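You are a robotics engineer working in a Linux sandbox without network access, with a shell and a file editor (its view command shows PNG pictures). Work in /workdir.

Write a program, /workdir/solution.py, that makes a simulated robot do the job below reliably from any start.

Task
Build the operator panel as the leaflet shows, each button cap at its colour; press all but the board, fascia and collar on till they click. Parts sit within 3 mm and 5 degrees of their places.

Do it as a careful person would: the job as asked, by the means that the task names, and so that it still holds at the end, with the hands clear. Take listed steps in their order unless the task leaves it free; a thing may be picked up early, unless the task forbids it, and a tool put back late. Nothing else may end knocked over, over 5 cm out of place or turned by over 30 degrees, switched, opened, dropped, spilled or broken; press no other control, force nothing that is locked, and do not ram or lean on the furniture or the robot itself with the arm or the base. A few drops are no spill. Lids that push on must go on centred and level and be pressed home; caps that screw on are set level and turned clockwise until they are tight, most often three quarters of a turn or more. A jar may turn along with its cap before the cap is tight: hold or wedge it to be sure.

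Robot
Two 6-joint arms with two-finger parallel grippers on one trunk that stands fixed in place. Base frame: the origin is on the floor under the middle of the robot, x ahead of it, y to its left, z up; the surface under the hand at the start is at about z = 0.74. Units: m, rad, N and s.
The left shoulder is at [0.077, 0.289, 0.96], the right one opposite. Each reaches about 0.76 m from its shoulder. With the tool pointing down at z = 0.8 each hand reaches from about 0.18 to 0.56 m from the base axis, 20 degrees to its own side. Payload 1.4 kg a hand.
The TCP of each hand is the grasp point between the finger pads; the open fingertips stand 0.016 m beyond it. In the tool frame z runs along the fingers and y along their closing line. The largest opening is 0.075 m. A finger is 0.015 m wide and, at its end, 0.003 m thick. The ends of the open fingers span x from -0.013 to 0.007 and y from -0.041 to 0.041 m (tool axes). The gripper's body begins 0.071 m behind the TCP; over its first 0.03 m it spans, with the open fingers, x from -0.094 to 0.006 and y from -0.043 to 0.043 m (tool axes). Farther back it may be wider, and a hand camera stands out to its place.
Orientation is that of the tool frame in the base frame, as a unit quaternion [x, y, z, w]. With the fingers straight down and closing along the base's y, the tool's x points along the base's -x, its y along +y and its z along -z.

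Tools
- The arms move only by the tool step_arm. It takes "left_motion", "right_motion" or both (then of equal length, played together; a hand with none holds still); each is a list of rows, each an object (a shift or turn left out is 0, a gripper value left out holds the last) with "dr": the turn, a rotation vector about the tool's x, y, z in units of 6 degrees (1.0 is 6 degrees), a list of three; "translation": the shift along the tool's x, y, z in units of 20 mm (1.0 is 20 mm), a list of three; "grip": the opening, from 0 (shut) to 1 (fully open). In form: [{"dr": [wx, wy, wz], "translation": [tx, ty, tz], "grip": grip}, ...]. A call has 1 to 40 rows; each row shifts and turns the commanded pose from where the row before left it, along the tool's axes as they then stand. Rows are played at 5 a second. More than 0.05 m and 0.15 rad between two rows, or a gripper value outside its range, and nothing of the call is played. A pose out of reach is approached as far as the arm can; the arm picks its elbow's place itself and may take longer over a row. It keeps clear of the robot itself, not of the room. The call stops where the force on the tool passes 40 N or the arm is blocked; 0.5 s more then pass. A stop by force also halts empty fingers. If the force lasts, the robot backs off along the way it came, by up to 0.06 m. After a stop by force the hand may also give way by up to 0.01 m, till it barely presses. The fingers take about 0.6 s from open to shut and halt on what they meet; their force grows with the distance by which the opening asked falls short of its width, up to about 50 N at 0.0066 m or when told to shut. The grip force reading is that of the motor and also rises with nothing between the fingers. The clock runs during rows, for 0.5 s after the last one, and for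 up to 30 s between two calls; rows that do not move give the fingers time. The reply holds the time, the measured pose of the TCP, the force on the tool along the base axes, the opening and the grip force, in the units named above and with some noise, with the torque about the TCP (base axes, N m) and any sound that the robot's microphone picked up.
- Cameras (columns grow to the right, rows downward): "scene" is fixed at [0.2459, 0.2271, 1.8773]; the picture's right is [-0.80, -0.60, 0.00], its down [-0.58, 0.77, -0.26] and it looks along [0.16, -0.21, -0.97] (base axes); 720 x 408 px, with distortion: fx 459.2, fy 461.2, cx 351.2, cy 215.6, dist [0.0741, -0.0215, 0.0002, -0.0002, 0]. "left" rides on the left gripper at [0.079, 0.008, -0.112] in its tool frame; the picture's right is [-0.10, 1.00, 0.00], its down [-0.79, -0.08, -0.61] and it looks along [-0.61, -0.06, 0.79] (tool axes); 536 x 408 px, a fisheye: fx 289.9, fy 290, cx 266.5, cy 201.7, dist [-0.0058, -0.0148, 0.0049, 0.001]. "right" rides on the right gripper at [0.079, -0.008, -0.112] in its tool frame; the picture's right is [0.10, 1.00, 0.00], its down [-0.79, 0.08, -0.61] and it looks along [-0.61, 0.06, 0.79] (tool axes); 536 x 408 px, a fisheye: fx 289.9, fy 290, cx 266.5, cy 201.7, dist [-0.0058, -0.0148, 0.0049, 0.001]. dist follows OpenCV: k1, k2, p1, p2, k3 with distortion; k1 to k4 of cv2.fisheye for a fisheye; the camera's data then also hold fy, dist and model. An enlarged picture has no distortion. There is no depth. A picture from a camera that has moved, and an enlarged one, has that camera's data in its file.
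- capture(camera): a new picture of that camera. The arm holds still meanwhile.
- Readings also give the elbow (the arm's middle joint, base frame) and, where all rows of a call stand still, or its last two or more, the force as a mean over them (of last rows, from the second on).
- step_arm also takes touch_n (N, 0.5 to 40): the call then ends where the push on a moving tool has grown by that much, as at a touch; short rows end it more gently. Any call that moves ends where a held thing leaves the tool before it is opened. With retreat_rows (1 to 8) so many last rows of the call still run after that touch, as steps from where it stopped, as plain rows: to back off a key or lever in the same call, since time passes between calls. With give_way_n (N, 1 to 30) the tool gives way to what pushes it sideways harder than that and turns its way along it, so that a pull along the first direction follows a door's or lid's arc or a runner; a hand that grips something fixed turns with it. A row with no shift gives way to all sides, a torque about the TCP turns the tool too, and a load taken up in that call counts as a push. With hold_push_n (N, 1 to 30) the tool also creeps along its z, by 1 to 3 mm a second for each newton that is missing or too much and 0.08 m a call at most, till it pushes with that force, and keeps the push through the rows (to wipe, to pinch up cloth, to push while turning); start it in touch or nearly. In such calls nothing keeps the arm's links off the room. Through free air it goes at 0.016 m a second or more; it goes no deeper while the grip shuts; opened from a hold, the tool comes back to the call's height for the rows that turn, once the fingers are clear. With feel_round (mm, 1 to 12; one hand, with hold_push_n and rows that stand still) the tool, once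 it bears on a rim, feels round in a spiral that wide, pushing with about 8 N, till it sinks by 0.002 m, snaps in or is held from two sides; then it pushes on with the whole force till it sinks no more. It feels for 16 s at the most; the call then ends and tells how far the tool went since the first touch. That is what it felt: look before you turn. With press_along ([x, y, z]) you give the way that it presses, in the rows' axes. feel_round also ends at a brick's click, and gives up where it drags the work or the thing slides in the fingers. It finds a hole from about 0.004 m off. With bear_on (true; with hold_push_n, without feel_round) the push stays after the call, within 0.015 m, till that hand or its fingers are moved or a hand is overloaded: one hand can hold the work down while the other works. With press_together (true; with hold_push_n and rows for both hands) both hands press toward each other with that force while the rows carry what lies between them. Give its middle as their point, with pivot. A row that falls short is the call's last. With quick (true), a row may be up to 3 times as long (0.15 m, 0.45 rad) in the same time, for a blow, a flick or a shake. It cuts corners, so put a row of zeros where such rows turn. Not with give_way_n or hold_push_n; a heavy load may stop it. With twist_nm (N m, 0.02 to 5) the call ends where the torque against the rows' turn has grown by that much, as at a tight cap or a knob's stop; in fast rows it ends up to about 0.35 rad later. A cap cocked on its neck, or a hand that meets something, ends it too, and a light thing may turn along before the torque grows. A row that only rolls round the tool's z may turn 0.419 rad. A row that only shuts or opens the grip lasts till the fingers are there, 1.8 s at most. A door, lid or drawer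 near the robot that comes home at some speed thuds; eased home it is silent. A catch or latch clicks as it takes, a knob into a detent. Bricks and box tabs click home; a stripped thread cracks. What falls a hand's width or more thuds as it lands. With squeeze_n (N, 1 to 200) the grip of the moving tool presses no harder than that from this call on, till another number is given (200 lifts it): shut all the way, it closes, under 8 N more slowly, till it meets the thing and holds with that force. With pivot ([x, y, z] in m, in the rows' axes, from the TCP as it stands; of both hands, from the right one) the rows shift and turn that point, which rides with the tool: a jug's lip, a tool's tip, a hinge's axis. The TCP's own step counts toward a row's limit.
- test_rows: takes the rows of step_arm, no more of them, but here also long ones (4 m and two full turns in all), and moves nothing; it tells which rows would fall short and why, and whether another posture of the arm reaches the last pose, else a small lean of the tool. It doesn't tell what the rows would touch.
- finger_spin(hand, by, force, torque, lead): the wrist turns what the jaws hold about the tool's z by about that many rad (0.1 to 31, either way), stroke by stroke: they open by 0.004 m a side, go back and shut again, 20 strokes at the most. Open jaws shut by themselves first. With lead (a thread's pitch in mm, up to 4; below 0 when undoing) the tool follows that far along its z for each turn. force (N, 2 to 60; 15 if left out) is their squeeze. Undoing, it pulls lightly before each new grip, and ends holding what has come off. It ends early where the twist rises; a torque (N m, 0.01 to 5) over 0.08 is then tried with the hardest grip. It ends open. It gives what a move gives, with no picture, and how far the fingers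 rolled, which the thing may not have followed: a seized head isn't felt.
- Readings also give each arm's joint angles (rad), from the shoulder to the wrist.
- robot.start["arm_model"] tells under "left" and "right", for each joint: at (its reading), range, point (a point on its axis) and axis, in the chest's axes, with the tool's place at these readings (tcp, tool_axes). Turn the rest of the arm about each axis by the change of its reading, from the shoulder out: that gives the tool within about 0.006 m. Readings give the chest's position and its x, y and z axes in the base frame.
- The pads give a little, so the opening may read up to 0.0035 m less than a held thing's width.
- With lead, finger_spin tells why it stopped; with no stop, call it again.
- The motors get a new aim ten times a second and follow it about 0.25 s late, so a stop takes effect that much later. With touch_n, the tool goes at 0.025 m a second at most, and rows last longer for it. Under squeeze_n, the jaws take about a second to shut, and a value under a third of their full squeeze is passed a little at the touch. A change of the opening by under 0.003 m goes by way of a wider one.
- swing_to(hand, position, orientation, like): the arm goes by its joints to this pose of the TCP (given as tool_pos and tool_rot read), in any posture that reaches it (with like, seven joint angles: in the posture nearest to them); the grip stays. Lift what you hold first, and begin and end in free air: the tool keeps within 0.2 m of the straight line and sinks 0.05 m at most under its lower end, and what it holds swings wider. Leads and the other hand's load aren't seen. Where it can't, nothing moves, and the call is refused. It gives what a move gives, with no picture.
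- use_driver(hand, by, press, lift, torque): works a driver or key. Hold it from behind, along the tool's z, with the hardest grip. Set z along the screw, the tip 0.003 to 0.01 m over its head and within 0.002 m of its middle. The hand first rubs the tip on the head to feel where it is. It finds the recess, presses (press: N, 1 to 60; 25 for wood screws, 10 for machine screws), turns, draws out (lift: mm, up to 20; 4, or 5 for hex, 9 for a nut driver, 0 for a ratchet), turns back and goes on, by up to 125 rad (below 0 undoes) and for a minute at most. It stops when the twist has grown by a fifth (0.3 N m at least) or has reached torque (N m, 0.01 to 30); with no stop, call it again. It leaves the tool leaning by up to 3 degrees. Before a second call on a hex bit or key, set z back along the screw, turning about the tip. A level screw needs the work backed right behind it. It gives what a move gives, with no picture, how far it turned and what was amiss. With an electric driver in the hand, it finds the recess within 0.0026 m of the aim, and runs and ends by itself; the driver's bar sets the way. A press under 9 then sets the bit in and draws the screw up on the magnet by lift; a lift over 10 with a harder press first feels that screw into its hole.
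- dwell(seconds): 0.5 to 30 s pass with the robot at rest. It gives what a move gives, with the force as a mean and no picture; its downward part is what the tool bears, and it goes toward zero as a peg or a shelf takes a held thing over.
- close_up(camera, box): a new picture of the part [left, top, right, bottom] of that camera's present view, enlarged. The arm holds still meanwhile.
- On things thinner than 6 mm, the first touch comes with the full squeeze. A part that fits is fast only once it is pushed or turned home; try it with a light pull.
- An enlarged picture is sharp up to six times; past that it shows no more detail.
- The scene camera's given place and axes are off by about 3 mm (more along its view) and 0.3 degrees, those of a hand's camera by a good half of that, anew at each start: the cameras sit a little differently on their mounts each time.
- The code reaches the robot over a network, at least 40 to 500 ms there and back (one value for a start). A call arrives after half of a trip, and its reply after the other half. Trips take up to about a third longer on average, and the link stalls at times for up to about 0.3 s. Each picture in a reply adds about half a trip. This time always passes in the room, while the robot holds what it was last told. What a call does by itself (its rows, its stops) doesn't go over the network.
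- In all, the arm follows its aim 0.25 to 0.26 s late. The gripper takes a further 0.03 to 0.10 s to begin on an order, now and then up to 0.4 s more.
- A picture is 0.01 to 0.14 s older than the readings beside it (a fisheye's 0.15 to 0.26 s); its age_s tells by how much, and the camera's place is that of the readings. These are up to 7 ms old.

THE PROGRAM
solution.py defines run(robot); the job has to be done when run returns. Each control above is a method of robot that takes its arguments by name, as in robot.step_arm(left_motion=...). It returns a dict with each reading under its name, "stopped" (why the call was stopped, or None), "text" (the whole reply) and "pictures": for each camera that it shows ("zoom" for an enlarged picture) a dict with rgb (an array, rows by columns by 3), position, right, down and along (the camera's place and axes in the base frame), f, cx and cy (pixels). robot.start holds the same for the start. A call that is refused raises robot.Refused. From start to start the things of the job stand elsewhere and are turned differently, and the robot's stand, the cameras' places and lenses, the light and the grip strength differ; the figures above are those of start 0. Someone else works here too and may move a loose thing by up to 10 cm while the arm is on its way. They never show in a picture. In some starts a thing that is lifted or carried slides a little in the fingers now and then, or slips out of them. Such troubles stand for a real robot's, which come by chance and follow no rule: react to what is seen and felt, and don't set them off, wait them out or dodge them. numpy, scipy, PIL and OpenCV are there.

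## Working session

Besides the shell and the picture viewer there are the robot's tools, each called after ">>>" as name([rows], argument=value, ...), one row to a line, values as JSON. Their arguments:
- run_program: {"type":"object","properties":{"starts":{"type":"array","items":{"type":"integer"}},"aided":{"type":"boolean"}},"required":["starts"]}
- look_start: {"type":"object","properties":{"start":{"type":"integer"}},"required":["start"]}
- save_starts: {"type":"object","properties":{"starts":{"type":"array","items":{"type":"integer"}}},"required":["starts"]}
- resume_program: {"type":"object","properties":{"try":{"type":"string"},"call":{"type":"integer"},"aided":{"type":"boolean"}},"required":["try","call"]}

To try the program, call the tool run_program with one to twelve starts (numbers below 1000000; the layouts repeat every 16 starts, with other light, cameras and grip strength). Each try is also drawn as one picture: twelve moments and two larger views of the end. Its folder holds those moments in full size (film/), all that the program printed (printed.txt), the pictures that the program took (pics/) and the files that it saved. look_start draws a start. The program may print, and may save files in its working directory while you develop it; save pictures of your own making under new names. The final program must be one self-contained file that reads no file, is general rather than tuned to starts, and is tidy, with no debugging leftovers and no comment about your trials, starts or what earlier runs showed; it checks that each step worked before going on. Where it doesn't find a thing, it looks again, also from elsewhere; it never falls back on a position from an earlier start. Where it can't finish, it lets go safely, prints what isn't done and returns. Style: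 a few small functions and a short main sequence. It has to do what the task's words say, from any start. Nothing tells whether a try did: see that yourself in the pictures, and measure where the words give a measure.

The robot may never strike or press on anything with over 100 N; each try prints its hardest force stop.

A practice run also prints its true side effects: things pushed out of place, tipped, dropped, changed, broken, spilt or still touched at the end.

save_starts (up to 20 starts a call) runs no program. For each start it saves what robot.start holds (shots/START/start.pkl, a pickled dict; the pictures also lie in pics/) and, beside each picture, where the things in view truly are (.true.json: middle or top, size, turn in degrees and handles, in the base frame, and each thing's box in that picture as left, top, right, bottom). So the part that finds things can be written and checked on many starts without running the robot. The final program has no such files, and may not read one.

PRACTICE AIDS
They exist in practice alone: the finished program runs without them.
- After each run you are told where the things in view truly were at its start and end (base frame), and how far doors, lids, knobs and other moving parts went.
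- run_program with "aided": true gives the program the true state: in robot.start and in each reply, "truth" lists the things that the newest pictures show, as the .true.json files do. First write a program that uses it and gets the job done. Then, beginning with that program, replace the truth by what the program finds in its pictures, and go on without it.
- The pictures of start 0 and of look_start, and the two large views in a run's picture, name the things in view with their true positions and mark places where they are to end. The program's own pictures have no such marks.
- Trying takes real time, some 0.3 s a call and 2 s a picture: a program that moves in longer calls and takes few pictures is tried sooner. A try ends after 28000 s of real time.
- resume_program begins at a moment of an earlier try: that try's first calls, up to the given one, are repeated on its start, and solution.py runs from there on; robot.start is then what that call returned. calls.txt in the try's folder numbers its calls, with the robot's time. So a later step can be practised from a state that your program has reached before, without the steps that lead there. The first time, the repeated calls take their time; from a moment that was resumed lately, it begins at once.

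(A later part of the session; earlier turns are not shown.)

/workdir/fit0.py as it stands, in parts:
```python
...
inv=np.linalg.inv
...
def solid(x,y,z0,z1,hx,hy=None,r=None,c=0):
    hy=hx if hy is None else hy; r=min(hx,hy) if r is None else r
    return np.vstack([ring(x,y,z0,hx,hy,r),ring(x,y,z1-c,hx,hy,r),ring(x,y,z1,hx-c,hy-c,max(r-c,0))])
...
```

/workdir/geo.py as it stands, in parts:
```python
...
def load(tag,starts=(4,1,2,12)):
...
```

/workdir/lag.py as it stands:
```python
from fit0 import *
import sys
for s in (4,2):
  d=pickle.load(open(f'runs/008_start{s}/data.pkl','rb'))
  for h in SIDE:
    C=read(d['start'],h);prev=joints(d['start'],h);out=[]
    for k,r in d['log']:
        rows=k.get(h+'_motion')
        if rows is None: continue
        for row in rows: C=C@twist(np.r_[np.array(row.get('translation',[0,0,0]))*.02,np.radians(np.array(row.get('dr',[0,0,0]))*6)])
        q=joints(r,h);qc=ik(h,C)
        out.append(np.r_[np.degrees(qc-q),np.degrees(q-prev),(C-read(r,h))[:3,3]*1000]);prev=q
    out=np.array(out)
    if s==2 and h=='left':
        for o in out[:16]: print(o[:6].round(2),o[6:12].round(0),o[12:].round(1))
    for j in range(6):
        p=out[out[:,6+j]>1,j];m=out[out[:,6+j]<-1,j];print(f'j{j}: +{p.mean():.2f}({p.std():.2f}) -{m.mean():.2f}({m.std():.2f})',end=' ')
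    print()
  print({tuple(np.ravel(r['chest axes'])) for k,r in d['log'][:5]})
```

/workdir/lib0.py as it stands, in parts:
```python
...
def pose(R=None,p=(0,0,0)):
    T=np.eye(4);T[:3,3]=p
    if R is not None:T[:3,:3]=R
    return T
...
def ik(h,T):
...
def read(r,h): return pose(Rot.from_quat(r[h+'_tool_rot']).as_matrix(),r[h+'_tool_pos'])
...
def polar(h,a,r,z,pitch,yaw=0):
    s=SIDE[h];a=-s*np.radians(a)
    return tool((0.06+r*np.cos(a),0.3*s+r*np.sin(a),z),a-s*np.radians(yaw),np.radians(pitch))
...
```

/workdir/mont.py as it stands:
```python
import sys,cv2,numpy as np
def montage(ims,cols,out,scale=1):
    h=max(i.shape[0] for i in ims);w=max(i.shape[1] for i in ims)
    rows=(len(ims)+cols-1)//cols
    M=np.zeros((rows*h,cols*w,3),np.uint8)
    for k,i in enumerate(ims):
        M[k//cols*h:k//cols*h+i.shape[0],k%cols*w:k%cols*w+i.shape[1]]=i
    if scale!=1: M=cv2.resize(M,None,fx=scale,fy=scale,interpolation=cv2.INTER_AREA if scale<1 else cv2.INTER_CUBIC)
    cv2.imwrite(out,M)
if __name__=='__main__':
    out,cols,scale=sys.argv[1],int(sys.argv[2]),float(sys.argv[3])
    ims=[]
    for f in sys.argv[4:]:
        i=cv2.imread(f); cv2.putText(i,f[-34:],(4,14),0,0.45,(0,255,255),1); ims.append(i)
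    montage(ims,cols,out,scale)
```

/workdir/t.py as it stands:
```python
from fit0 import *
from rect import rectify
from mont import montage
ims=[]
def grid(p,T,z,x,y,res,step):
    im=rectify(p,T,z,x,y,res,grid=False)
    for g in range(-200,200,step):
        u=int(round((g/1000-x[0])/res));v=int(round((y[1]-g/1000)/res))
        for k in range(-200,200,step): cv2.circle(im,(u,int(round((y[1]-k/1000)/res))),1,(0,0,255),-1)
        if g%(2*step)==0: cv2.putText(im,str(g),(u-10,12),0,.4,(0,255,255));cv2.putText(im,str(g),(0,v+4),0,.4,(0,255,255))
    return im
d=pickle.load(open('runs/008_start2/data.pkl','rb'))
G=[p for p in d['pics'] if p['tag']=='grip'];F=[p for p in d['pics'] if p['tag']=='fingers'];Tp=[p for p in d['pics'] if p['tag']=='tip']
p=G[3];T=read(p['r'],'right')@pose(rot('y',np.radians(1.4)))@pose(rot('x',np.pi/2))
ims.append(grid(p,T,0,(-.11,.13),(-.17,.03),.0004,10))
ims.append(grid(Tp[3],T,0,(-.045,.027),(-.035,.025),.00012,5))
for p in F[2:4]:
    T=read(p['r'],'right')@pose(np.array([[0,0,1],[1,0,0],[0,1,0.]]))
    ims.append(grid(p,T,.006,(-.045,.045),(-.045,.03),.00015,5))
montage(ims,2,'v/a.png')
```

View /workdir/v/a.png

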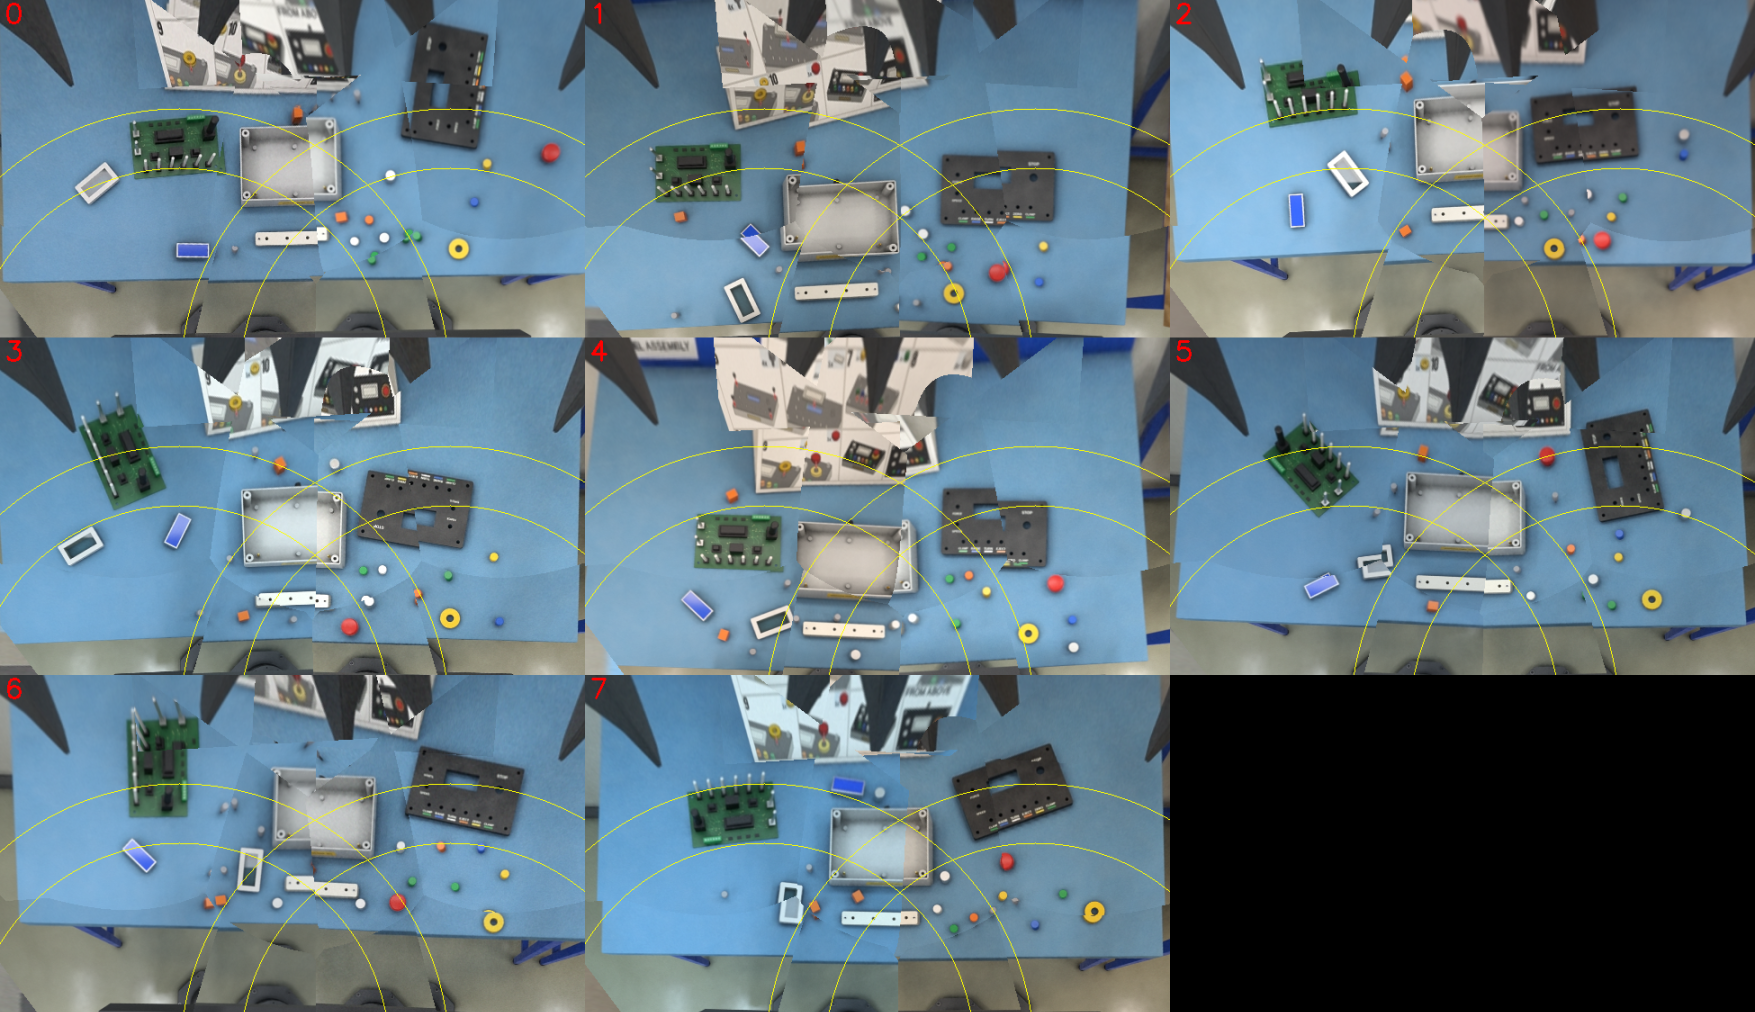

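View /workdir/v/b.png

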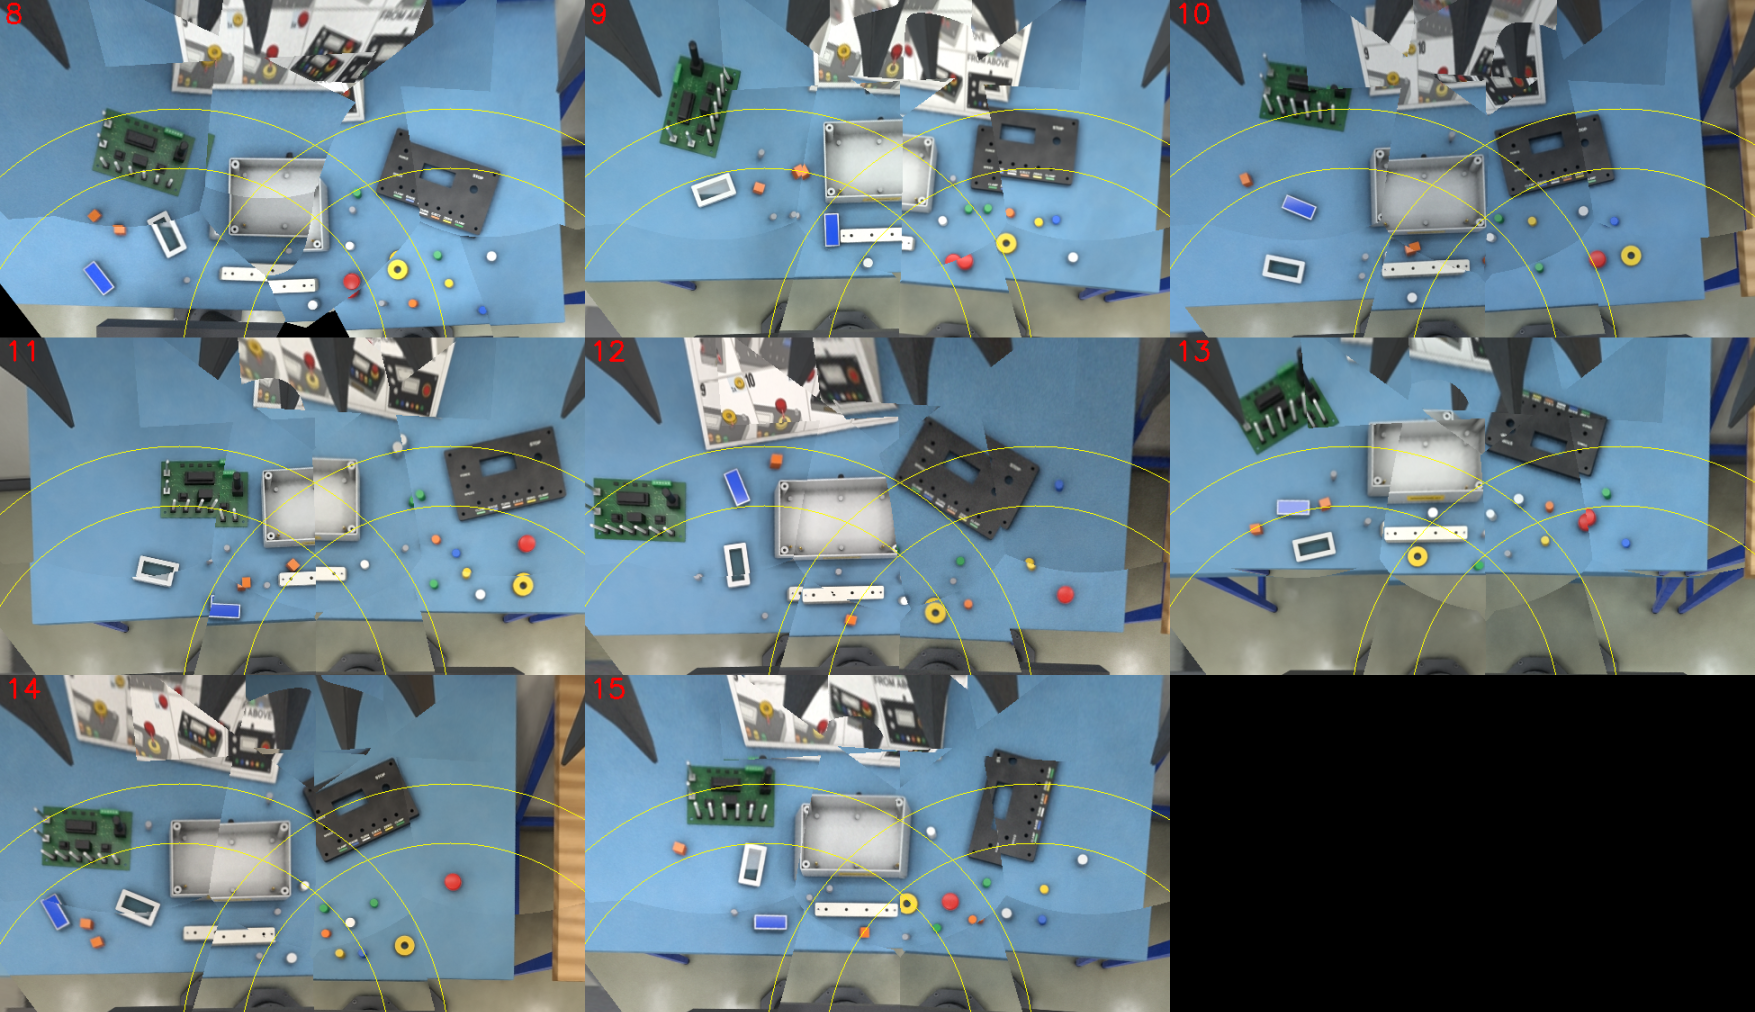

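```bash
cd /workdir; df -h . | tail -1; du -sh runs; python - <<'E'
import pickle,collections
for s in (4,1,2,12):
    d=pickle.load(open(f'runs/008_start{s}/data.pkl','rb'))
    print(s,collections.Counter((p['cam'],p['tag']) for p in d['pics']))
d=pickle.load(open(f'runs/006_start0/data.pkl','rb'))
print([(p['cam'],p['tag'],round(p['f']),p['cx'],p['cy']) for p in d['pics']])
print(d['start']['pictures']['left'].keys())
E
tail -30 runs/006_start0/solution.py
```

```text
/dev/vda        252G  2.1G   80G   3% /
673M	runs
4 Counter({('left', 'B'): 12, ('left', 'H'): 12, ('right', 'F'): 12, ('right', 'H'): 12, ('scene', 'grip'): 4, ('scene', 'tip'): 4, ('left', 'fingers'): 2, ('right', 'fingers'): 2, ('scene', 'sceneB'): 1, ('scene', 'sceneF'): 1, ('scene', 'sceneH'): 1, ('scene', 'white glass window'): 1, ('scene', 'blue screen'): 1, ('scene', 'grey push rivet'): 1, ('scene', 'yellow collar'): 1, ('scene', 'orange button cap'): 1})
1 Counter({('left', 'B'): 12, ('left', 'H'): 12, ('right', 'F'): 12, ('right', 'H'): 12, ('scene', 'grip'): 4, ('scene', 'tip'): 4, ('left', 'fingers'): 2, ('right', 'fingers'): 2, ('scene', 'sceneB'): 1, ('scene', 'sceneF'): 1, ('scene', 'sceneH'): 1, ('scene', 'white glass window'): 1, ('scene', 'blue screen'): 1, ('scene', 'grey push rivet'): 1, ('scene', 'yellow collar'): 1, ('scene', 'orange button cap'): 1})
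2 Counter({('left', 'B'): 12, ('left', 'H'): 12, ('right', 'F'): 12, ('right', 'H'): 12, ('scene', 'grip'): 4, ('scene', 'tip'): 4, ('left', 'fingers'): 2, ('right', 'fingers'): 2, ('scene', 'sceneB'): 1, ('scene', 'sceneF'): 1, ('scene', 'sceneH'): 1, ('scene', 'white glass window'): 1, ('scene', 'blue screen'): 1, ('scene', 'grey push rivet'): 1, ('scene', 'yellow collar'): 1, ('scene', 'orange button cap'): 1})
12 Counter({('left', 'B'): 12, ('left', 'H'): 12, ('right', 'F'): 12, ('right', 'H'): 12, ('scene', 'grip'): 4, ('scene', 'tip'): 4, ('left', 'fingers'): 2, ('right', 'fingers'): 2, ('scene', 'sceneB'): 1, ('scene', 'sceneF'): 1, ('scene', 'sceneH'): 1, ('scene', 'white glass window'): 1, ('scene', 'blue screen'): 1, ('scene', 'grey push rivet'): 1, ('scene', 'yellow collar'): 1, ('scene', 'orange button cap'): 1})
[('left', '', 259, 264.6, 348.4), ('right', '', 259, 264.6, 348.4), ('left', '', 259, 264.6, 348.4), ('right', '', 259, 264.6, 348.4), ('left', '', 259, 264.6, 348.4), ('left', '', 259, 264.6, 348.4), ('right', '', 259, 264.6, 348.4), ('right', '', 259, 264.6, 348.4), ('scene', '', 471, 351.5, 217.1)]
dict_keys(['position', 'right', 'down', 'along', 'f', 'cx', 'cy', 'fy', 'dist', 'model', 'age_s', 'rgb'])
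        rows={h+'_motion':rows_to(h,read(s.r,h),t,n=n)+[{}]*extra for h,t in T.items()}
        return s.step(**rows)
    def step(s,**k):
        s.r=s.robot.step_arm(**k);s.log.append((k,s.r))
        if s.r['stopped']:print('STOP',s.r['stopped'])
        return s.r
    def zoom(s,cam,box,tag=''):
        p=s.robot.close_up(camera=cam,box=box)['pictures']['zoom']
        s.pics.append(dict(p,cam=cam,tag=tag,r={k:v for k,v in s.r.items() if k not in('pictures','text','arm_model')}));return p
    def save(s): pickle.dump({'pics':s.pics,'log':s.log,'start':s.robot.start},open('data.pkl','wb'))
def polar(h,a,r,z,pitch,yaw=0):
    s=SIDE[h];a=-s*np.radians(a)
    return tool((0.06+r*np.cos(a),0.3*s+r*np.sin(a),z),a-s*np.radians(yaw),np.radians(pitch))
def run(robot):
    b=Bot(robot);t0=time.time()
    park={h:polar(h,-50,.25,1.02,0) for h in SIDE}
    near=lambda h,a:polar(h,a,.24,1.02,0)
    far=lambda h,a:polar(h,a,.39,1.05,15)
    box=[70,10,466,290]
    b.go(left=near('left',-10),right=near('right',-10))
    for h in SIDE: b.zoom(h,box)
    b.go(left=far('left',-10),right=far('right',-10))
    for h in SIDE: b.zoom(h,box)
    b.go(left=far('left',30),right=park['right']);b.zoom('left',box)
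    b.go(left=near('left',45));b.zoom('left',box)
    b.go(left=park['left'],right=near('right',45));b.zoom('right',box)
    b.go(right=far('right',30));b.zoom('right',box)
    b.go(right=park['right'])
    b.zoom('scene',[0,0,720,408])
    b.save();print('real',time.time()-t0,t0%10000)
```

```bash
cd /workdir; python - <<'E'
import pickle,cv2,numpy as np,glob
from mont import montage
ims=[]
for s,ks in ((0,(0,1,4,7)),(2,(4,6)),(6,(4,7)),(13,(4,))):
    d=pickle.load(open(glob.glob(f'runs/00[67]_start{s}/data.pkl')[0],'rb'))
    ims+=[d['pics'][k]['rgb'][:,:,::-1] for k in ks]
montage(ims,3,'v/a.png')
d=pickle.load(open(f'runs/008_start4/data.pkl','rb'))
ims=[p['rgb'][:,:,::-1] for p in d['pics'] if p['tag']=='fingers'][:2]
d=pickle.load(open(f'runs/008_start12/data.pkl','rb'))
ims+=[p['rgb'][:,:,::-1] for p in d['pics'] if p['tag']=='fingers'][:1]
print([(p['f'],p['cx'],p['cy'],p['cam'],p['r'][p['cam']+'_width']) for p in d['pics'] if p['tag']=='fingers'])
montage(ims,3,'v/b.png')
E
```

```text
[(723.3, 257.5, 300.3, 'left', 0.075), (723.3, 257.5, 300.3, 'left', 0.0), (723.3, 257.5, 300.3, 'right', 0.075), (723.3, 257.5, 300.3, 'right', 0.0)]
```

View /workdir/v/a.png

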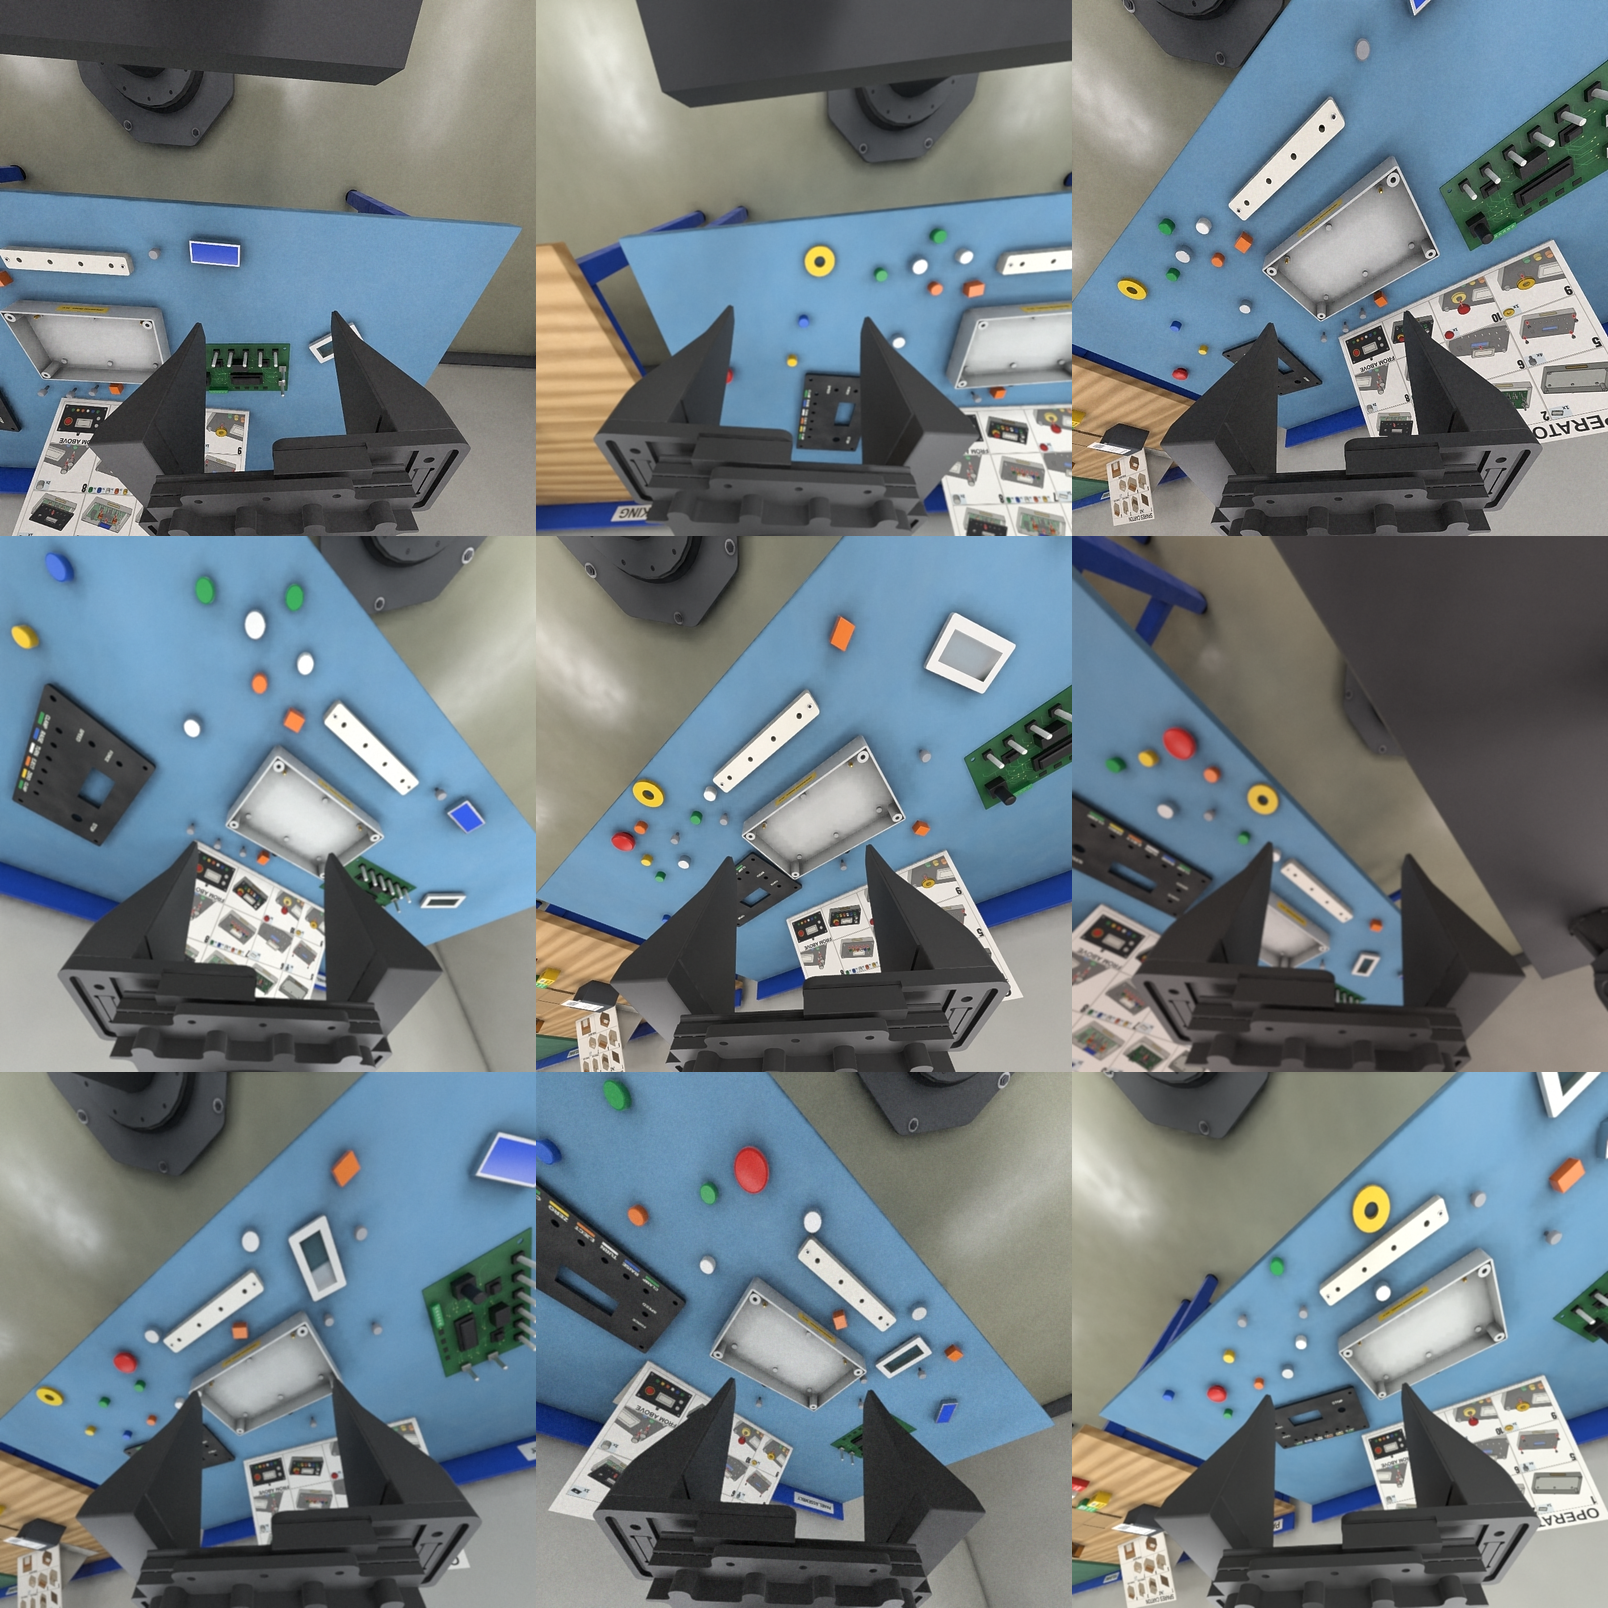

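View /workdir/v/b.png

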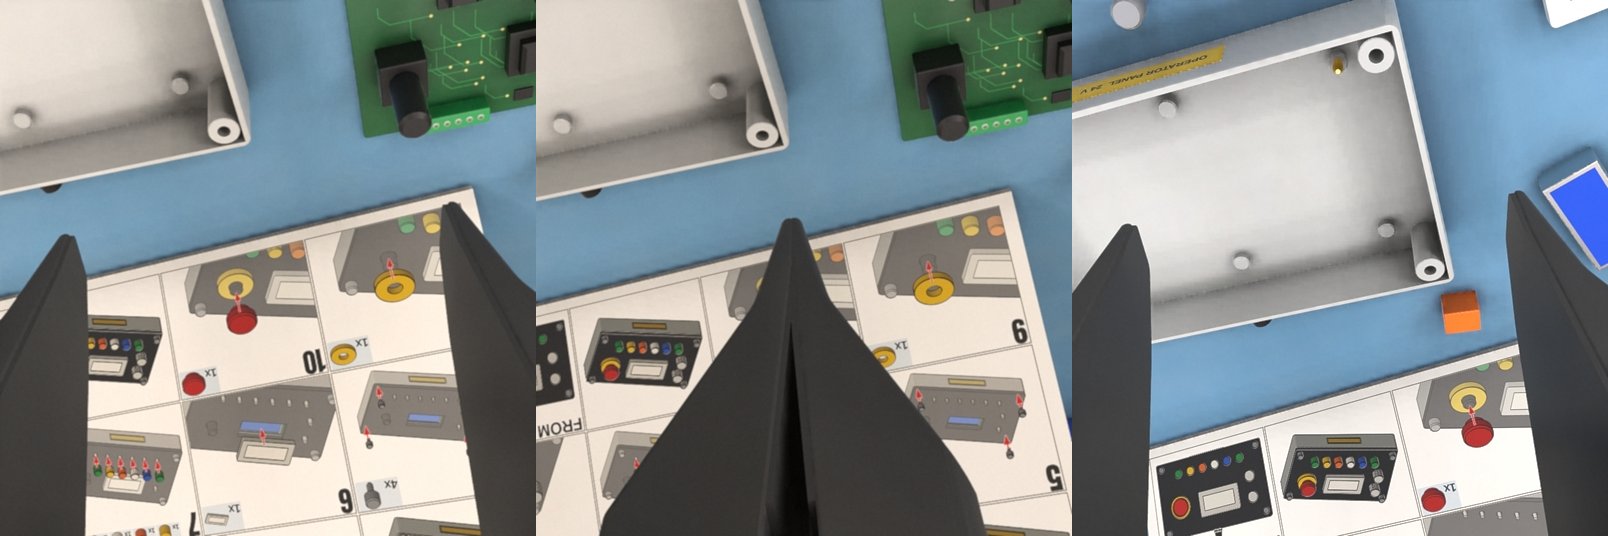

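```bash
mkdir -p /workdir/src /workdir/old; cd /workdir; mv err.py err2.py lag.py kin0.py t.py main0.py old/ 
cat > src/1_geom.py <<'E'
"""Builds the operator panel with two arms and their hand cameras.

Lengths are in millimetres, angles in radians, heights from the table top. A pose is a
4 x 4 matrix. A part's own frame has its origin under its middle, x to the operator's
right and y away from the operator.
"""
import cv2
import numpy as np
from numpy.linalg import inv, norm
from scipy.optimize import least_squares
from scipy.spatial.transform import Rotation

DEG = np.pi / 180
TABLE = np.array([0, 0, 740])


class Trouble(Exception):
    """A step went wrong."""


# ---------------------------------------------------------------- poses

def shift(x=0, y=0, z=0):
    offset = np.stack(np.broadcast_arrays(x, y, z), -1)
    T = np.tile(np.eye(4), offset.shape[:-1] + (1, 1))
    T[..., :3, 3] = offset
    return T


def turn(axis, angle):
    i, j = {'x': (1, 2), 'y': (2, 0), 'z': (0, 1)}[axis]
    T = np.tile(np.eye(4), np.shape(angle) + (1, 1))
    T[..., i, i] = T[..., j, j] = np.cos(angle)
    T[..., j, i] = np.sin(angle)
    T[..., i, j] = -T[..., j, i]
    return T


def twist(v):
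    """The pose of a shift and a rotation vector."""
    T = shift(*v[:3])
    T[:3, :3] = Rotation.from_rotvec(v[3:]).as_matrix()
    return T


def untwist(T):
    return np.concatenate([T[..., :3, 3], Rotation.from_matrix(T[..., :3, :3]).as_rotvec()], -1)


def apply(T, points):
    return np.asarray(points) @ np.swapaxes(T[..., :3, :3], -1, -2) + (
        T[..., None, :3, 3] if T.ndim > 2 else T[:3, 3])


def heading(T):
    """The turn of a pose about the vertical, taken from its y axis."""
    return np.arctan2(-T[..., 0, 1], T[..., 1, 1])


def tilt(T):
    return np.arccos(np.clip(T[..., 2, 2], -1, 1))


def wrap(angle):
    return (angle + np.pi) % (2 * np.pi) - np.pi


def level(T, z=0):
    """The upright pose at height z under a pose."""
    return shift(T[0, 3], T[1, 3], z) @ turn('z', heading(T))


DOWN = turn('y', np.pi)


def aim(point, yaw, pitch):
    """A tool pose with a level closing line; pitch leans the fingers forward."""
    return shift(*point) @ turn('z', yaw) @ turn('y', -pitch) @ DOWN

E
cat > src/2_kin.py <<'E'

# ---------------------------------------------------------------- arm kinematics

BASES = {'left': (60, 300, 220), 'right': (60, -300, 220)}
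UPPER, FORE, KINK = 264, np.hypot(245, 60), np.arctan2(60, 245)
WRIST = shift(-44, 0, -166.3)
LOW = np.array([-2.2, -1.536, KINK, -1.536, -1.536, -2.059])
HIGH = np.array([2.2, 2.059, 3.054, 1.536, 1.536, 2.059])


def forward(q):
    """The tool pose, from the arm's base, for joint angles."""
    a, b, c, d, e, f = np.moveaxis(q, -1, 0)
    return (turn('z', a) @ shift(20) @ turn('y', b) @ shift(z=UPPER) @ turn('y', c - np.pi / 2)
            @ shift(245, 0, 60) @ turn('y', d - np.pi / 2) @ shift(z=-74) @ turn('x', e)
            @ turn('z', f) @ DOWN @ inv(WRIST))


def inverse(T):
    """Joint angles for a tool pose; out of reach, the elbow's angle is past its limit."""
    x, y, z = np.moveaxis((T @ WRIST)[..., :3, 3], -1, 0)
    a = np.arctan2(y, x)
    M = turn('z', -a) @ T @ DOWN
    lean = np.arctan2(M[..., 0, 2], M[..., 2, 2])
    r, z = np.hypot(x, y) - 20 + 74 * np.sin(lean), z + 74 * np.cos(lean)
    cosine = (r * r + z * z - UPPER ** 2 - FORE ** 2) / (2 * UPPER * FORE)
    bend = np.arccos(np.clip(cosine, -1, 1)) - np.maximum(cosine - 1, 0) * 10
    b = np.arctan2(r, z) - np.arctan2(FORE * np.sin(bend), UPPER + FORE * np.cos(bend))
    return np.stack([a, b, bend + KINK, lean + np.pi - b - bend - KINK,
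                     -np.arcsin(np.clip(M[..., 1, 2], -1, 1)),
                     np.arctan2(M[..., 1, 0], M[..., 1, 1])], -1)


def weight_torques(q):
    """What the arm's weight puts on each joint, up to a factor."""
    _, b, c, d, e, _ = np.moveaxis(q, -1, 0)
    hand = np.sin(b + c + d) * np.cos(e)
    fore = 0.392 * np.sin(b + c) - 0.096 * np.cos(b + c) + 0.12 * hand
    return np.stack([0 * b, 0.58 * np.sin(b) + fore, fore, hand,
                     -np.cos(b + c + d) * np.sin(e), 0 * b], -1)


class Calibration:
    """Links the readings of an arm to where its tool truly is.

    The terms are joint offsets, sag per joint, the pose of the base and that of the tool.
    """
    SPREAD = np.array([0.05] * 6 + [0.04] * 6 + [30, 30, 10, 0.015, 0.015, 0.07]
                      + [1, 1, 1.5, 0.006, 0.006, 0.006])

    def __init__(self, side):
        self.base = shift(*BASES[side])
        self.terms = np.zeros(len(self.SPREAD))
        self.sights = []

    def parts(self, terms):
        return terms[:6], terms[6:12], self.base @ twist(terms[12:18]), twist(terms[18:])

    def true_pose(self, reading, terms=None):
        offset, sag, base, tool = self.parts(self.terms if terms is None else terms)
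        q = inverse(inv(self.base) @ reading)
        return base @ forward(q + offset + sag * weight_torques(q)) @ tool

    def joints(self, T):
        """The joint readings at which the tool is truly at T, and their room to the limits."""
        offset, sag, base, tool = self.parts(self.terms)
        q = true = inverse(inv(base) @ T @ inv(tool))
        for _ in range(3):
            q = true - offset - sag * weight_torques(q)
        room = np.minimum(q - LOW, HIGH - q)
        room[..., 2] = np.minimum(room[..., 2], true[..., 2] - KINK) - 0.2
        return q, room.min(-1)

    def reading(self, T):
        return self.base @ forward(self.joints(T)[0])

    def learn(self, reading, seen, landmark, covariance):
        """Refits the terms after a landmark of known pose was seen from the tool."""
        floor = np.diag(np.square([0.3, 0.3, 0.3, 0.002, 0.002, 0.002]))
        whiten = np.linalg.cholesky(inv(covariance + floor)).T
        self.sights.append((reading, seen, inv(landmark), whiten))
        readings, seens, homes, whitens = map(np.array, zip(*self.sights))

        def misfit(scaled):
            error = untwist(homes @ self.true_pose(readings, scaled * self.SPREAD) @ seens)
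            return np.r_[(whitens @ error[..., None]).ravel(), scaled]

        best = least_squares(misfit, self.terms / self.SPREAD, loss='soft_l1', f_scale=2,
                             diff_step=1e-4, max_nfev=15)
        self.terms = best.x * self.SPREAD

E
cat > src/3_shapes.py <<'E'

# ---------------------------------------------------------------- shapes

DARKER, EITHER, LIGHTER, UNSEEN = -1, 0, 1, None
CAP_XS = (-70, -42, -14, 14, 42, 70)
CORNERS = ((-108, 63), (108, 63), (108, -63), (-108, -63))
POTS = ((-85, 32), (-85, -8))
RELAYS = ((-48, -19), (44, -19))
POST = (75, 18)
DISPLAY = (-12, 22)


def ring(x, y, z, hx, hy=None, r=None):
    """A level outline: a circle of radius hx, or a rectangle with corners of radius r."""
    hy, r = (hx, hx) if hy is None else (hy, r or 0)
    angle = (np.arange(4)[:, None] + np.linspace(0, 1, 9 if r > 1 else 2)) * np.pi / 2
    sx, sy = np.array([[1, -1, -1, 1], [1, 1, -1, -1]])[..., None]
    return np.stack([x + sx * (hx - r) + r * np.cos(angle), y + sy * (hy - r) + r * np.sin(angle),
                     z + 0 * angle], -1).reshape(-1, 3)


def line(shade, *outline):
    """A visible outline, with the shade of its inside against its outside."""
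    return ring(*outline), shade, False


def block(shade, x, y, heights, *size):
    """A solid prism. It shows its silhouette and hides what lies behind it."""
    return np.vstack([ring(x, y, z, *size) for z in heights]), shade, True


def lathe(shade, x, y, *profile):
    """A convex solid of revolution through (height, radius) pairs."""
    return np.vstack([ring(x, y, z, r) for z, r in profile]), shade, True


def frame(heights, hx, hy, x0, x1, y0, y1):
    """Four solid bars between a rectangle and an opening in it."""
    spans = ((-hx, x0, -hy, hy), (x1, hx, -hy, hy), (x0, x1, -hy, y0), (x0, x1, y1, hy))
    return [block(UNSEEN, (a + b) / 2, (c + d) / 2, heights, (b - a) / 2, (d - c) / 2)
            for a, b, c, d in spans]


def silhouette(solid):
    """The outline of a solid that is hollow or made of other pieces."""
    return solid[0], solid[1], False


SHAPES = {
    'housing': [
        silhouette(block(EITHER, 0, 0, (0, 37.4), 120, 75, 5)),
        line(LIGHTER, 0, 0, 37.4, 120, 75, 5), line(DARKER, 0, 0, 37.4, 117, 72, 1),
        *frame((0, 37.4), 120, 75, -117, 117, -72, 72), block(UNSEEN, 0, 0, (0, 3), 117, 72),
        *[piece for x, y in CORNERS for piece in (
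            line(LIGHTER, x, y, 37.4, 8), line(DARKER, x, y, 37.4, 3),
            block(UNSEEN, x, y, (0, 37), 7))],
        *[line(EITHER, x, y, 9, 4.7) for x, y in ((-88, 52), (0, 52), (88, 52), (0, -52))],
        *[lathe(EITHER, x, -52, (9, 2), (17, 2), (19, 0.8)) for x in (-88, 88)]],
    'rack': [
        block(EITHER, 0, 0, (0, 20), 90, 11, 2), line(LIGHTER, 0, 0, 20, 90, 11, 2),
        *[line(DARKER, x, 0, 20, 3.5) for x in (-69, -23, 23, 69)]],
    'board': [
        block(EITHER, 0, 0, (0, 2), 98, 64, 1.5),
        *[line(EITHER, x, -52, 2, 2.9) for x in (-88, 88)],
        *[piece for x in CAP_XS for piece in (
            block(EITHER, x, -47, (2, 8.9), 6, 6),
            lathe(LIGHTER, x, -47, (8.9, 3), (44.4, 3), (46, 1.4)))],
        *[piece for x, y in POTS for piece in (
            block(EITHER, x, y, (2, 10.7), 7, 7),
            lathe(EITHER, x, y, (10.7, 3.4), (44.4, 3.4), (46, 1.8)))],
        block(EITHER, *POST, (2, 19.6), 12, 12),
        lathe(EITHER, *POST, (19.6, 7.7), (52, 7.7), (54, 5.7)),
        block(EITHER, -2, -18, (2, 22), 15, 10.5), block(EITHER, 50, 55, (2, 12.7), 20, 5),
        block(EITHER, *DISPLAY, (2, 9.7), 33, 13), block(UNSEEN, *DISPLAY, (9.7, 16), 28, 8.5),
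        *[piece for x, y in RELAYS for piece in (
            block(EITHER, x, y, (2, 5.6), 11, 9), line(LIGHTER, x, y, 13.6, 5.5, 3.5),
            block(UNSEEN, x, y, (5.6, 13), 6, 4))]],
    'fascia': [
        silhouette(block(DARKER, 0, 0, (5, 13), 120, 75, 5)),
        *frame((5, 13), 120, 75, -50, 26, 4, 40),
        line(EITHER, *DISPLAY, 13, 38, 18), line(EITHER, *POST, 13, 9.1),
        *[line(DARKER, x, y, 13, 3.5) for x, y in CORNERS],
        *[line(EITHER, x, y, 13, 4.2) for x, y in POTS],
        *[piece for x in CAP_XS for piece in (
            line(DARKER, x, -47, 13, 4), line(LIGHTER, x, -68.6, 13, 9.3, 1.8))]],
    'screen': [block(EITHER, 0, 0, (0, 15), 36, 16), line(EITHER, 0, 0, 15, 36, 16)],
    'relay': [block(EITHER, 0, 0, (0, 19), 11, 9), line(LIGHTER, 0, 0, 19, 11, 9)],
    'rivet': [block(EITHER, 0, 0, (15, 26), 7), line(LIGHTER, 0, 0, 26, 7),
              lathe(EITHER, 0, 0, (0, 1), (3, 2.8), (15, 2.8))],
    'window': [block(EITHER, 0, 0, (7, 15), 44, 24), line(LIGHTER, 0, 0, 15, 44, 24),
               line(EITHER, 0, 0, 15, 35, 15), block(UNSEEN, 0, 0, (0, 7), 37, 17)],
    'cap': [block(EITHER, 0, 0, (0, 16), 9), line(LIGHTER, 0, 0, 16, 9)],
    'knob': [block(EITHER, 0, 0, (0, 18), 11), line(LIGHTER, 0, 0, 18, 11)],
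    'collar': [block(EITHER, 0, 0, (0, 9), 22), line(LIGHTER, 0, 0, 9, 22),
               line(DARKER, 0, 0, 9, 8.5)],
    'mushroom': [block(EITHER, 0, 0, (14, 24), 18), block(EITHER, 0, 0, (0, 14), 12)],
}
SYMMETRY = {'housing': 1, 'board': 1, 'fascia': 1, 'rack': 2, 'screen': 2, 'relay': 2, 'window': 2}


class Thing:
    """Something on the table, with the pose at which it was last seen."""

    def __init__(self, kind, pose, colour=None):
        self.kind, self.pose, self.colour = kind, pose, colour
        self.pieces = SHAPES[kind]
        self.solids = [points for points, _, solid in self.pieces if solid]
        self.points = np.vstack(self.solids)
        self.boxes = np.array([[points.min(0), points.max(0)] for points in self.solids])
        self.size = np.ptp(self.points, axis=0)
        self.middle = np.array([0, 0, self.size[2] / 2])
        self.round = kind not in SYMMETRY

    def centre(self):
        return apply(self.pose, self.middle)

E
python - <<'E'
exec(open('src/1_geom.py').read()+open('src/2_kin.py').read()+open('src/3_shapes.py').read())
import lib0
rng=np.random.default_rng(0)
for h in BASES:
    T=lib0.polar(h,20,.45,.8,30,25);Tm=T.copy();Tm[:3,3]=T[:3,3]*1000-TABLE
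    q=inverse(inv(shift(*BASES[h]))@Tm);print(q,lib0.ik(h,T),abs(shift(*BASES[h])@forward(q)-Tm).max())
c=Calibration('left');c.terms=rng.normal(size=24)*c.SPREAD*.6
print(untwist(inv(Tm)@Calibration('right').true_pose(Calibration('right').reading(Tm))))
T=aim((500,200,30),.3,.5);print(untwist(inv(T)@c.true_pose(c.reading(T))))
E
```

```text
[-0.3026  0.6036  1.822   0.2433 -0.2343 -0.4262] [ 0.3026  0.6036  1.822   0.2433  1.3365 -0.4262] 1.1368683772161603e-13
[0.3026 0.6036 1.822  0.2433 0.2343 0.4262] [ 0.3026  0.6036  1.822   0.2433  1.3365 -0.4262] 1.1368683772161603e-13
[-0. -0.  0.  0. -0. -0.]
[-0.0001 -0.      0.      0.     -0.     -0.    ]
```

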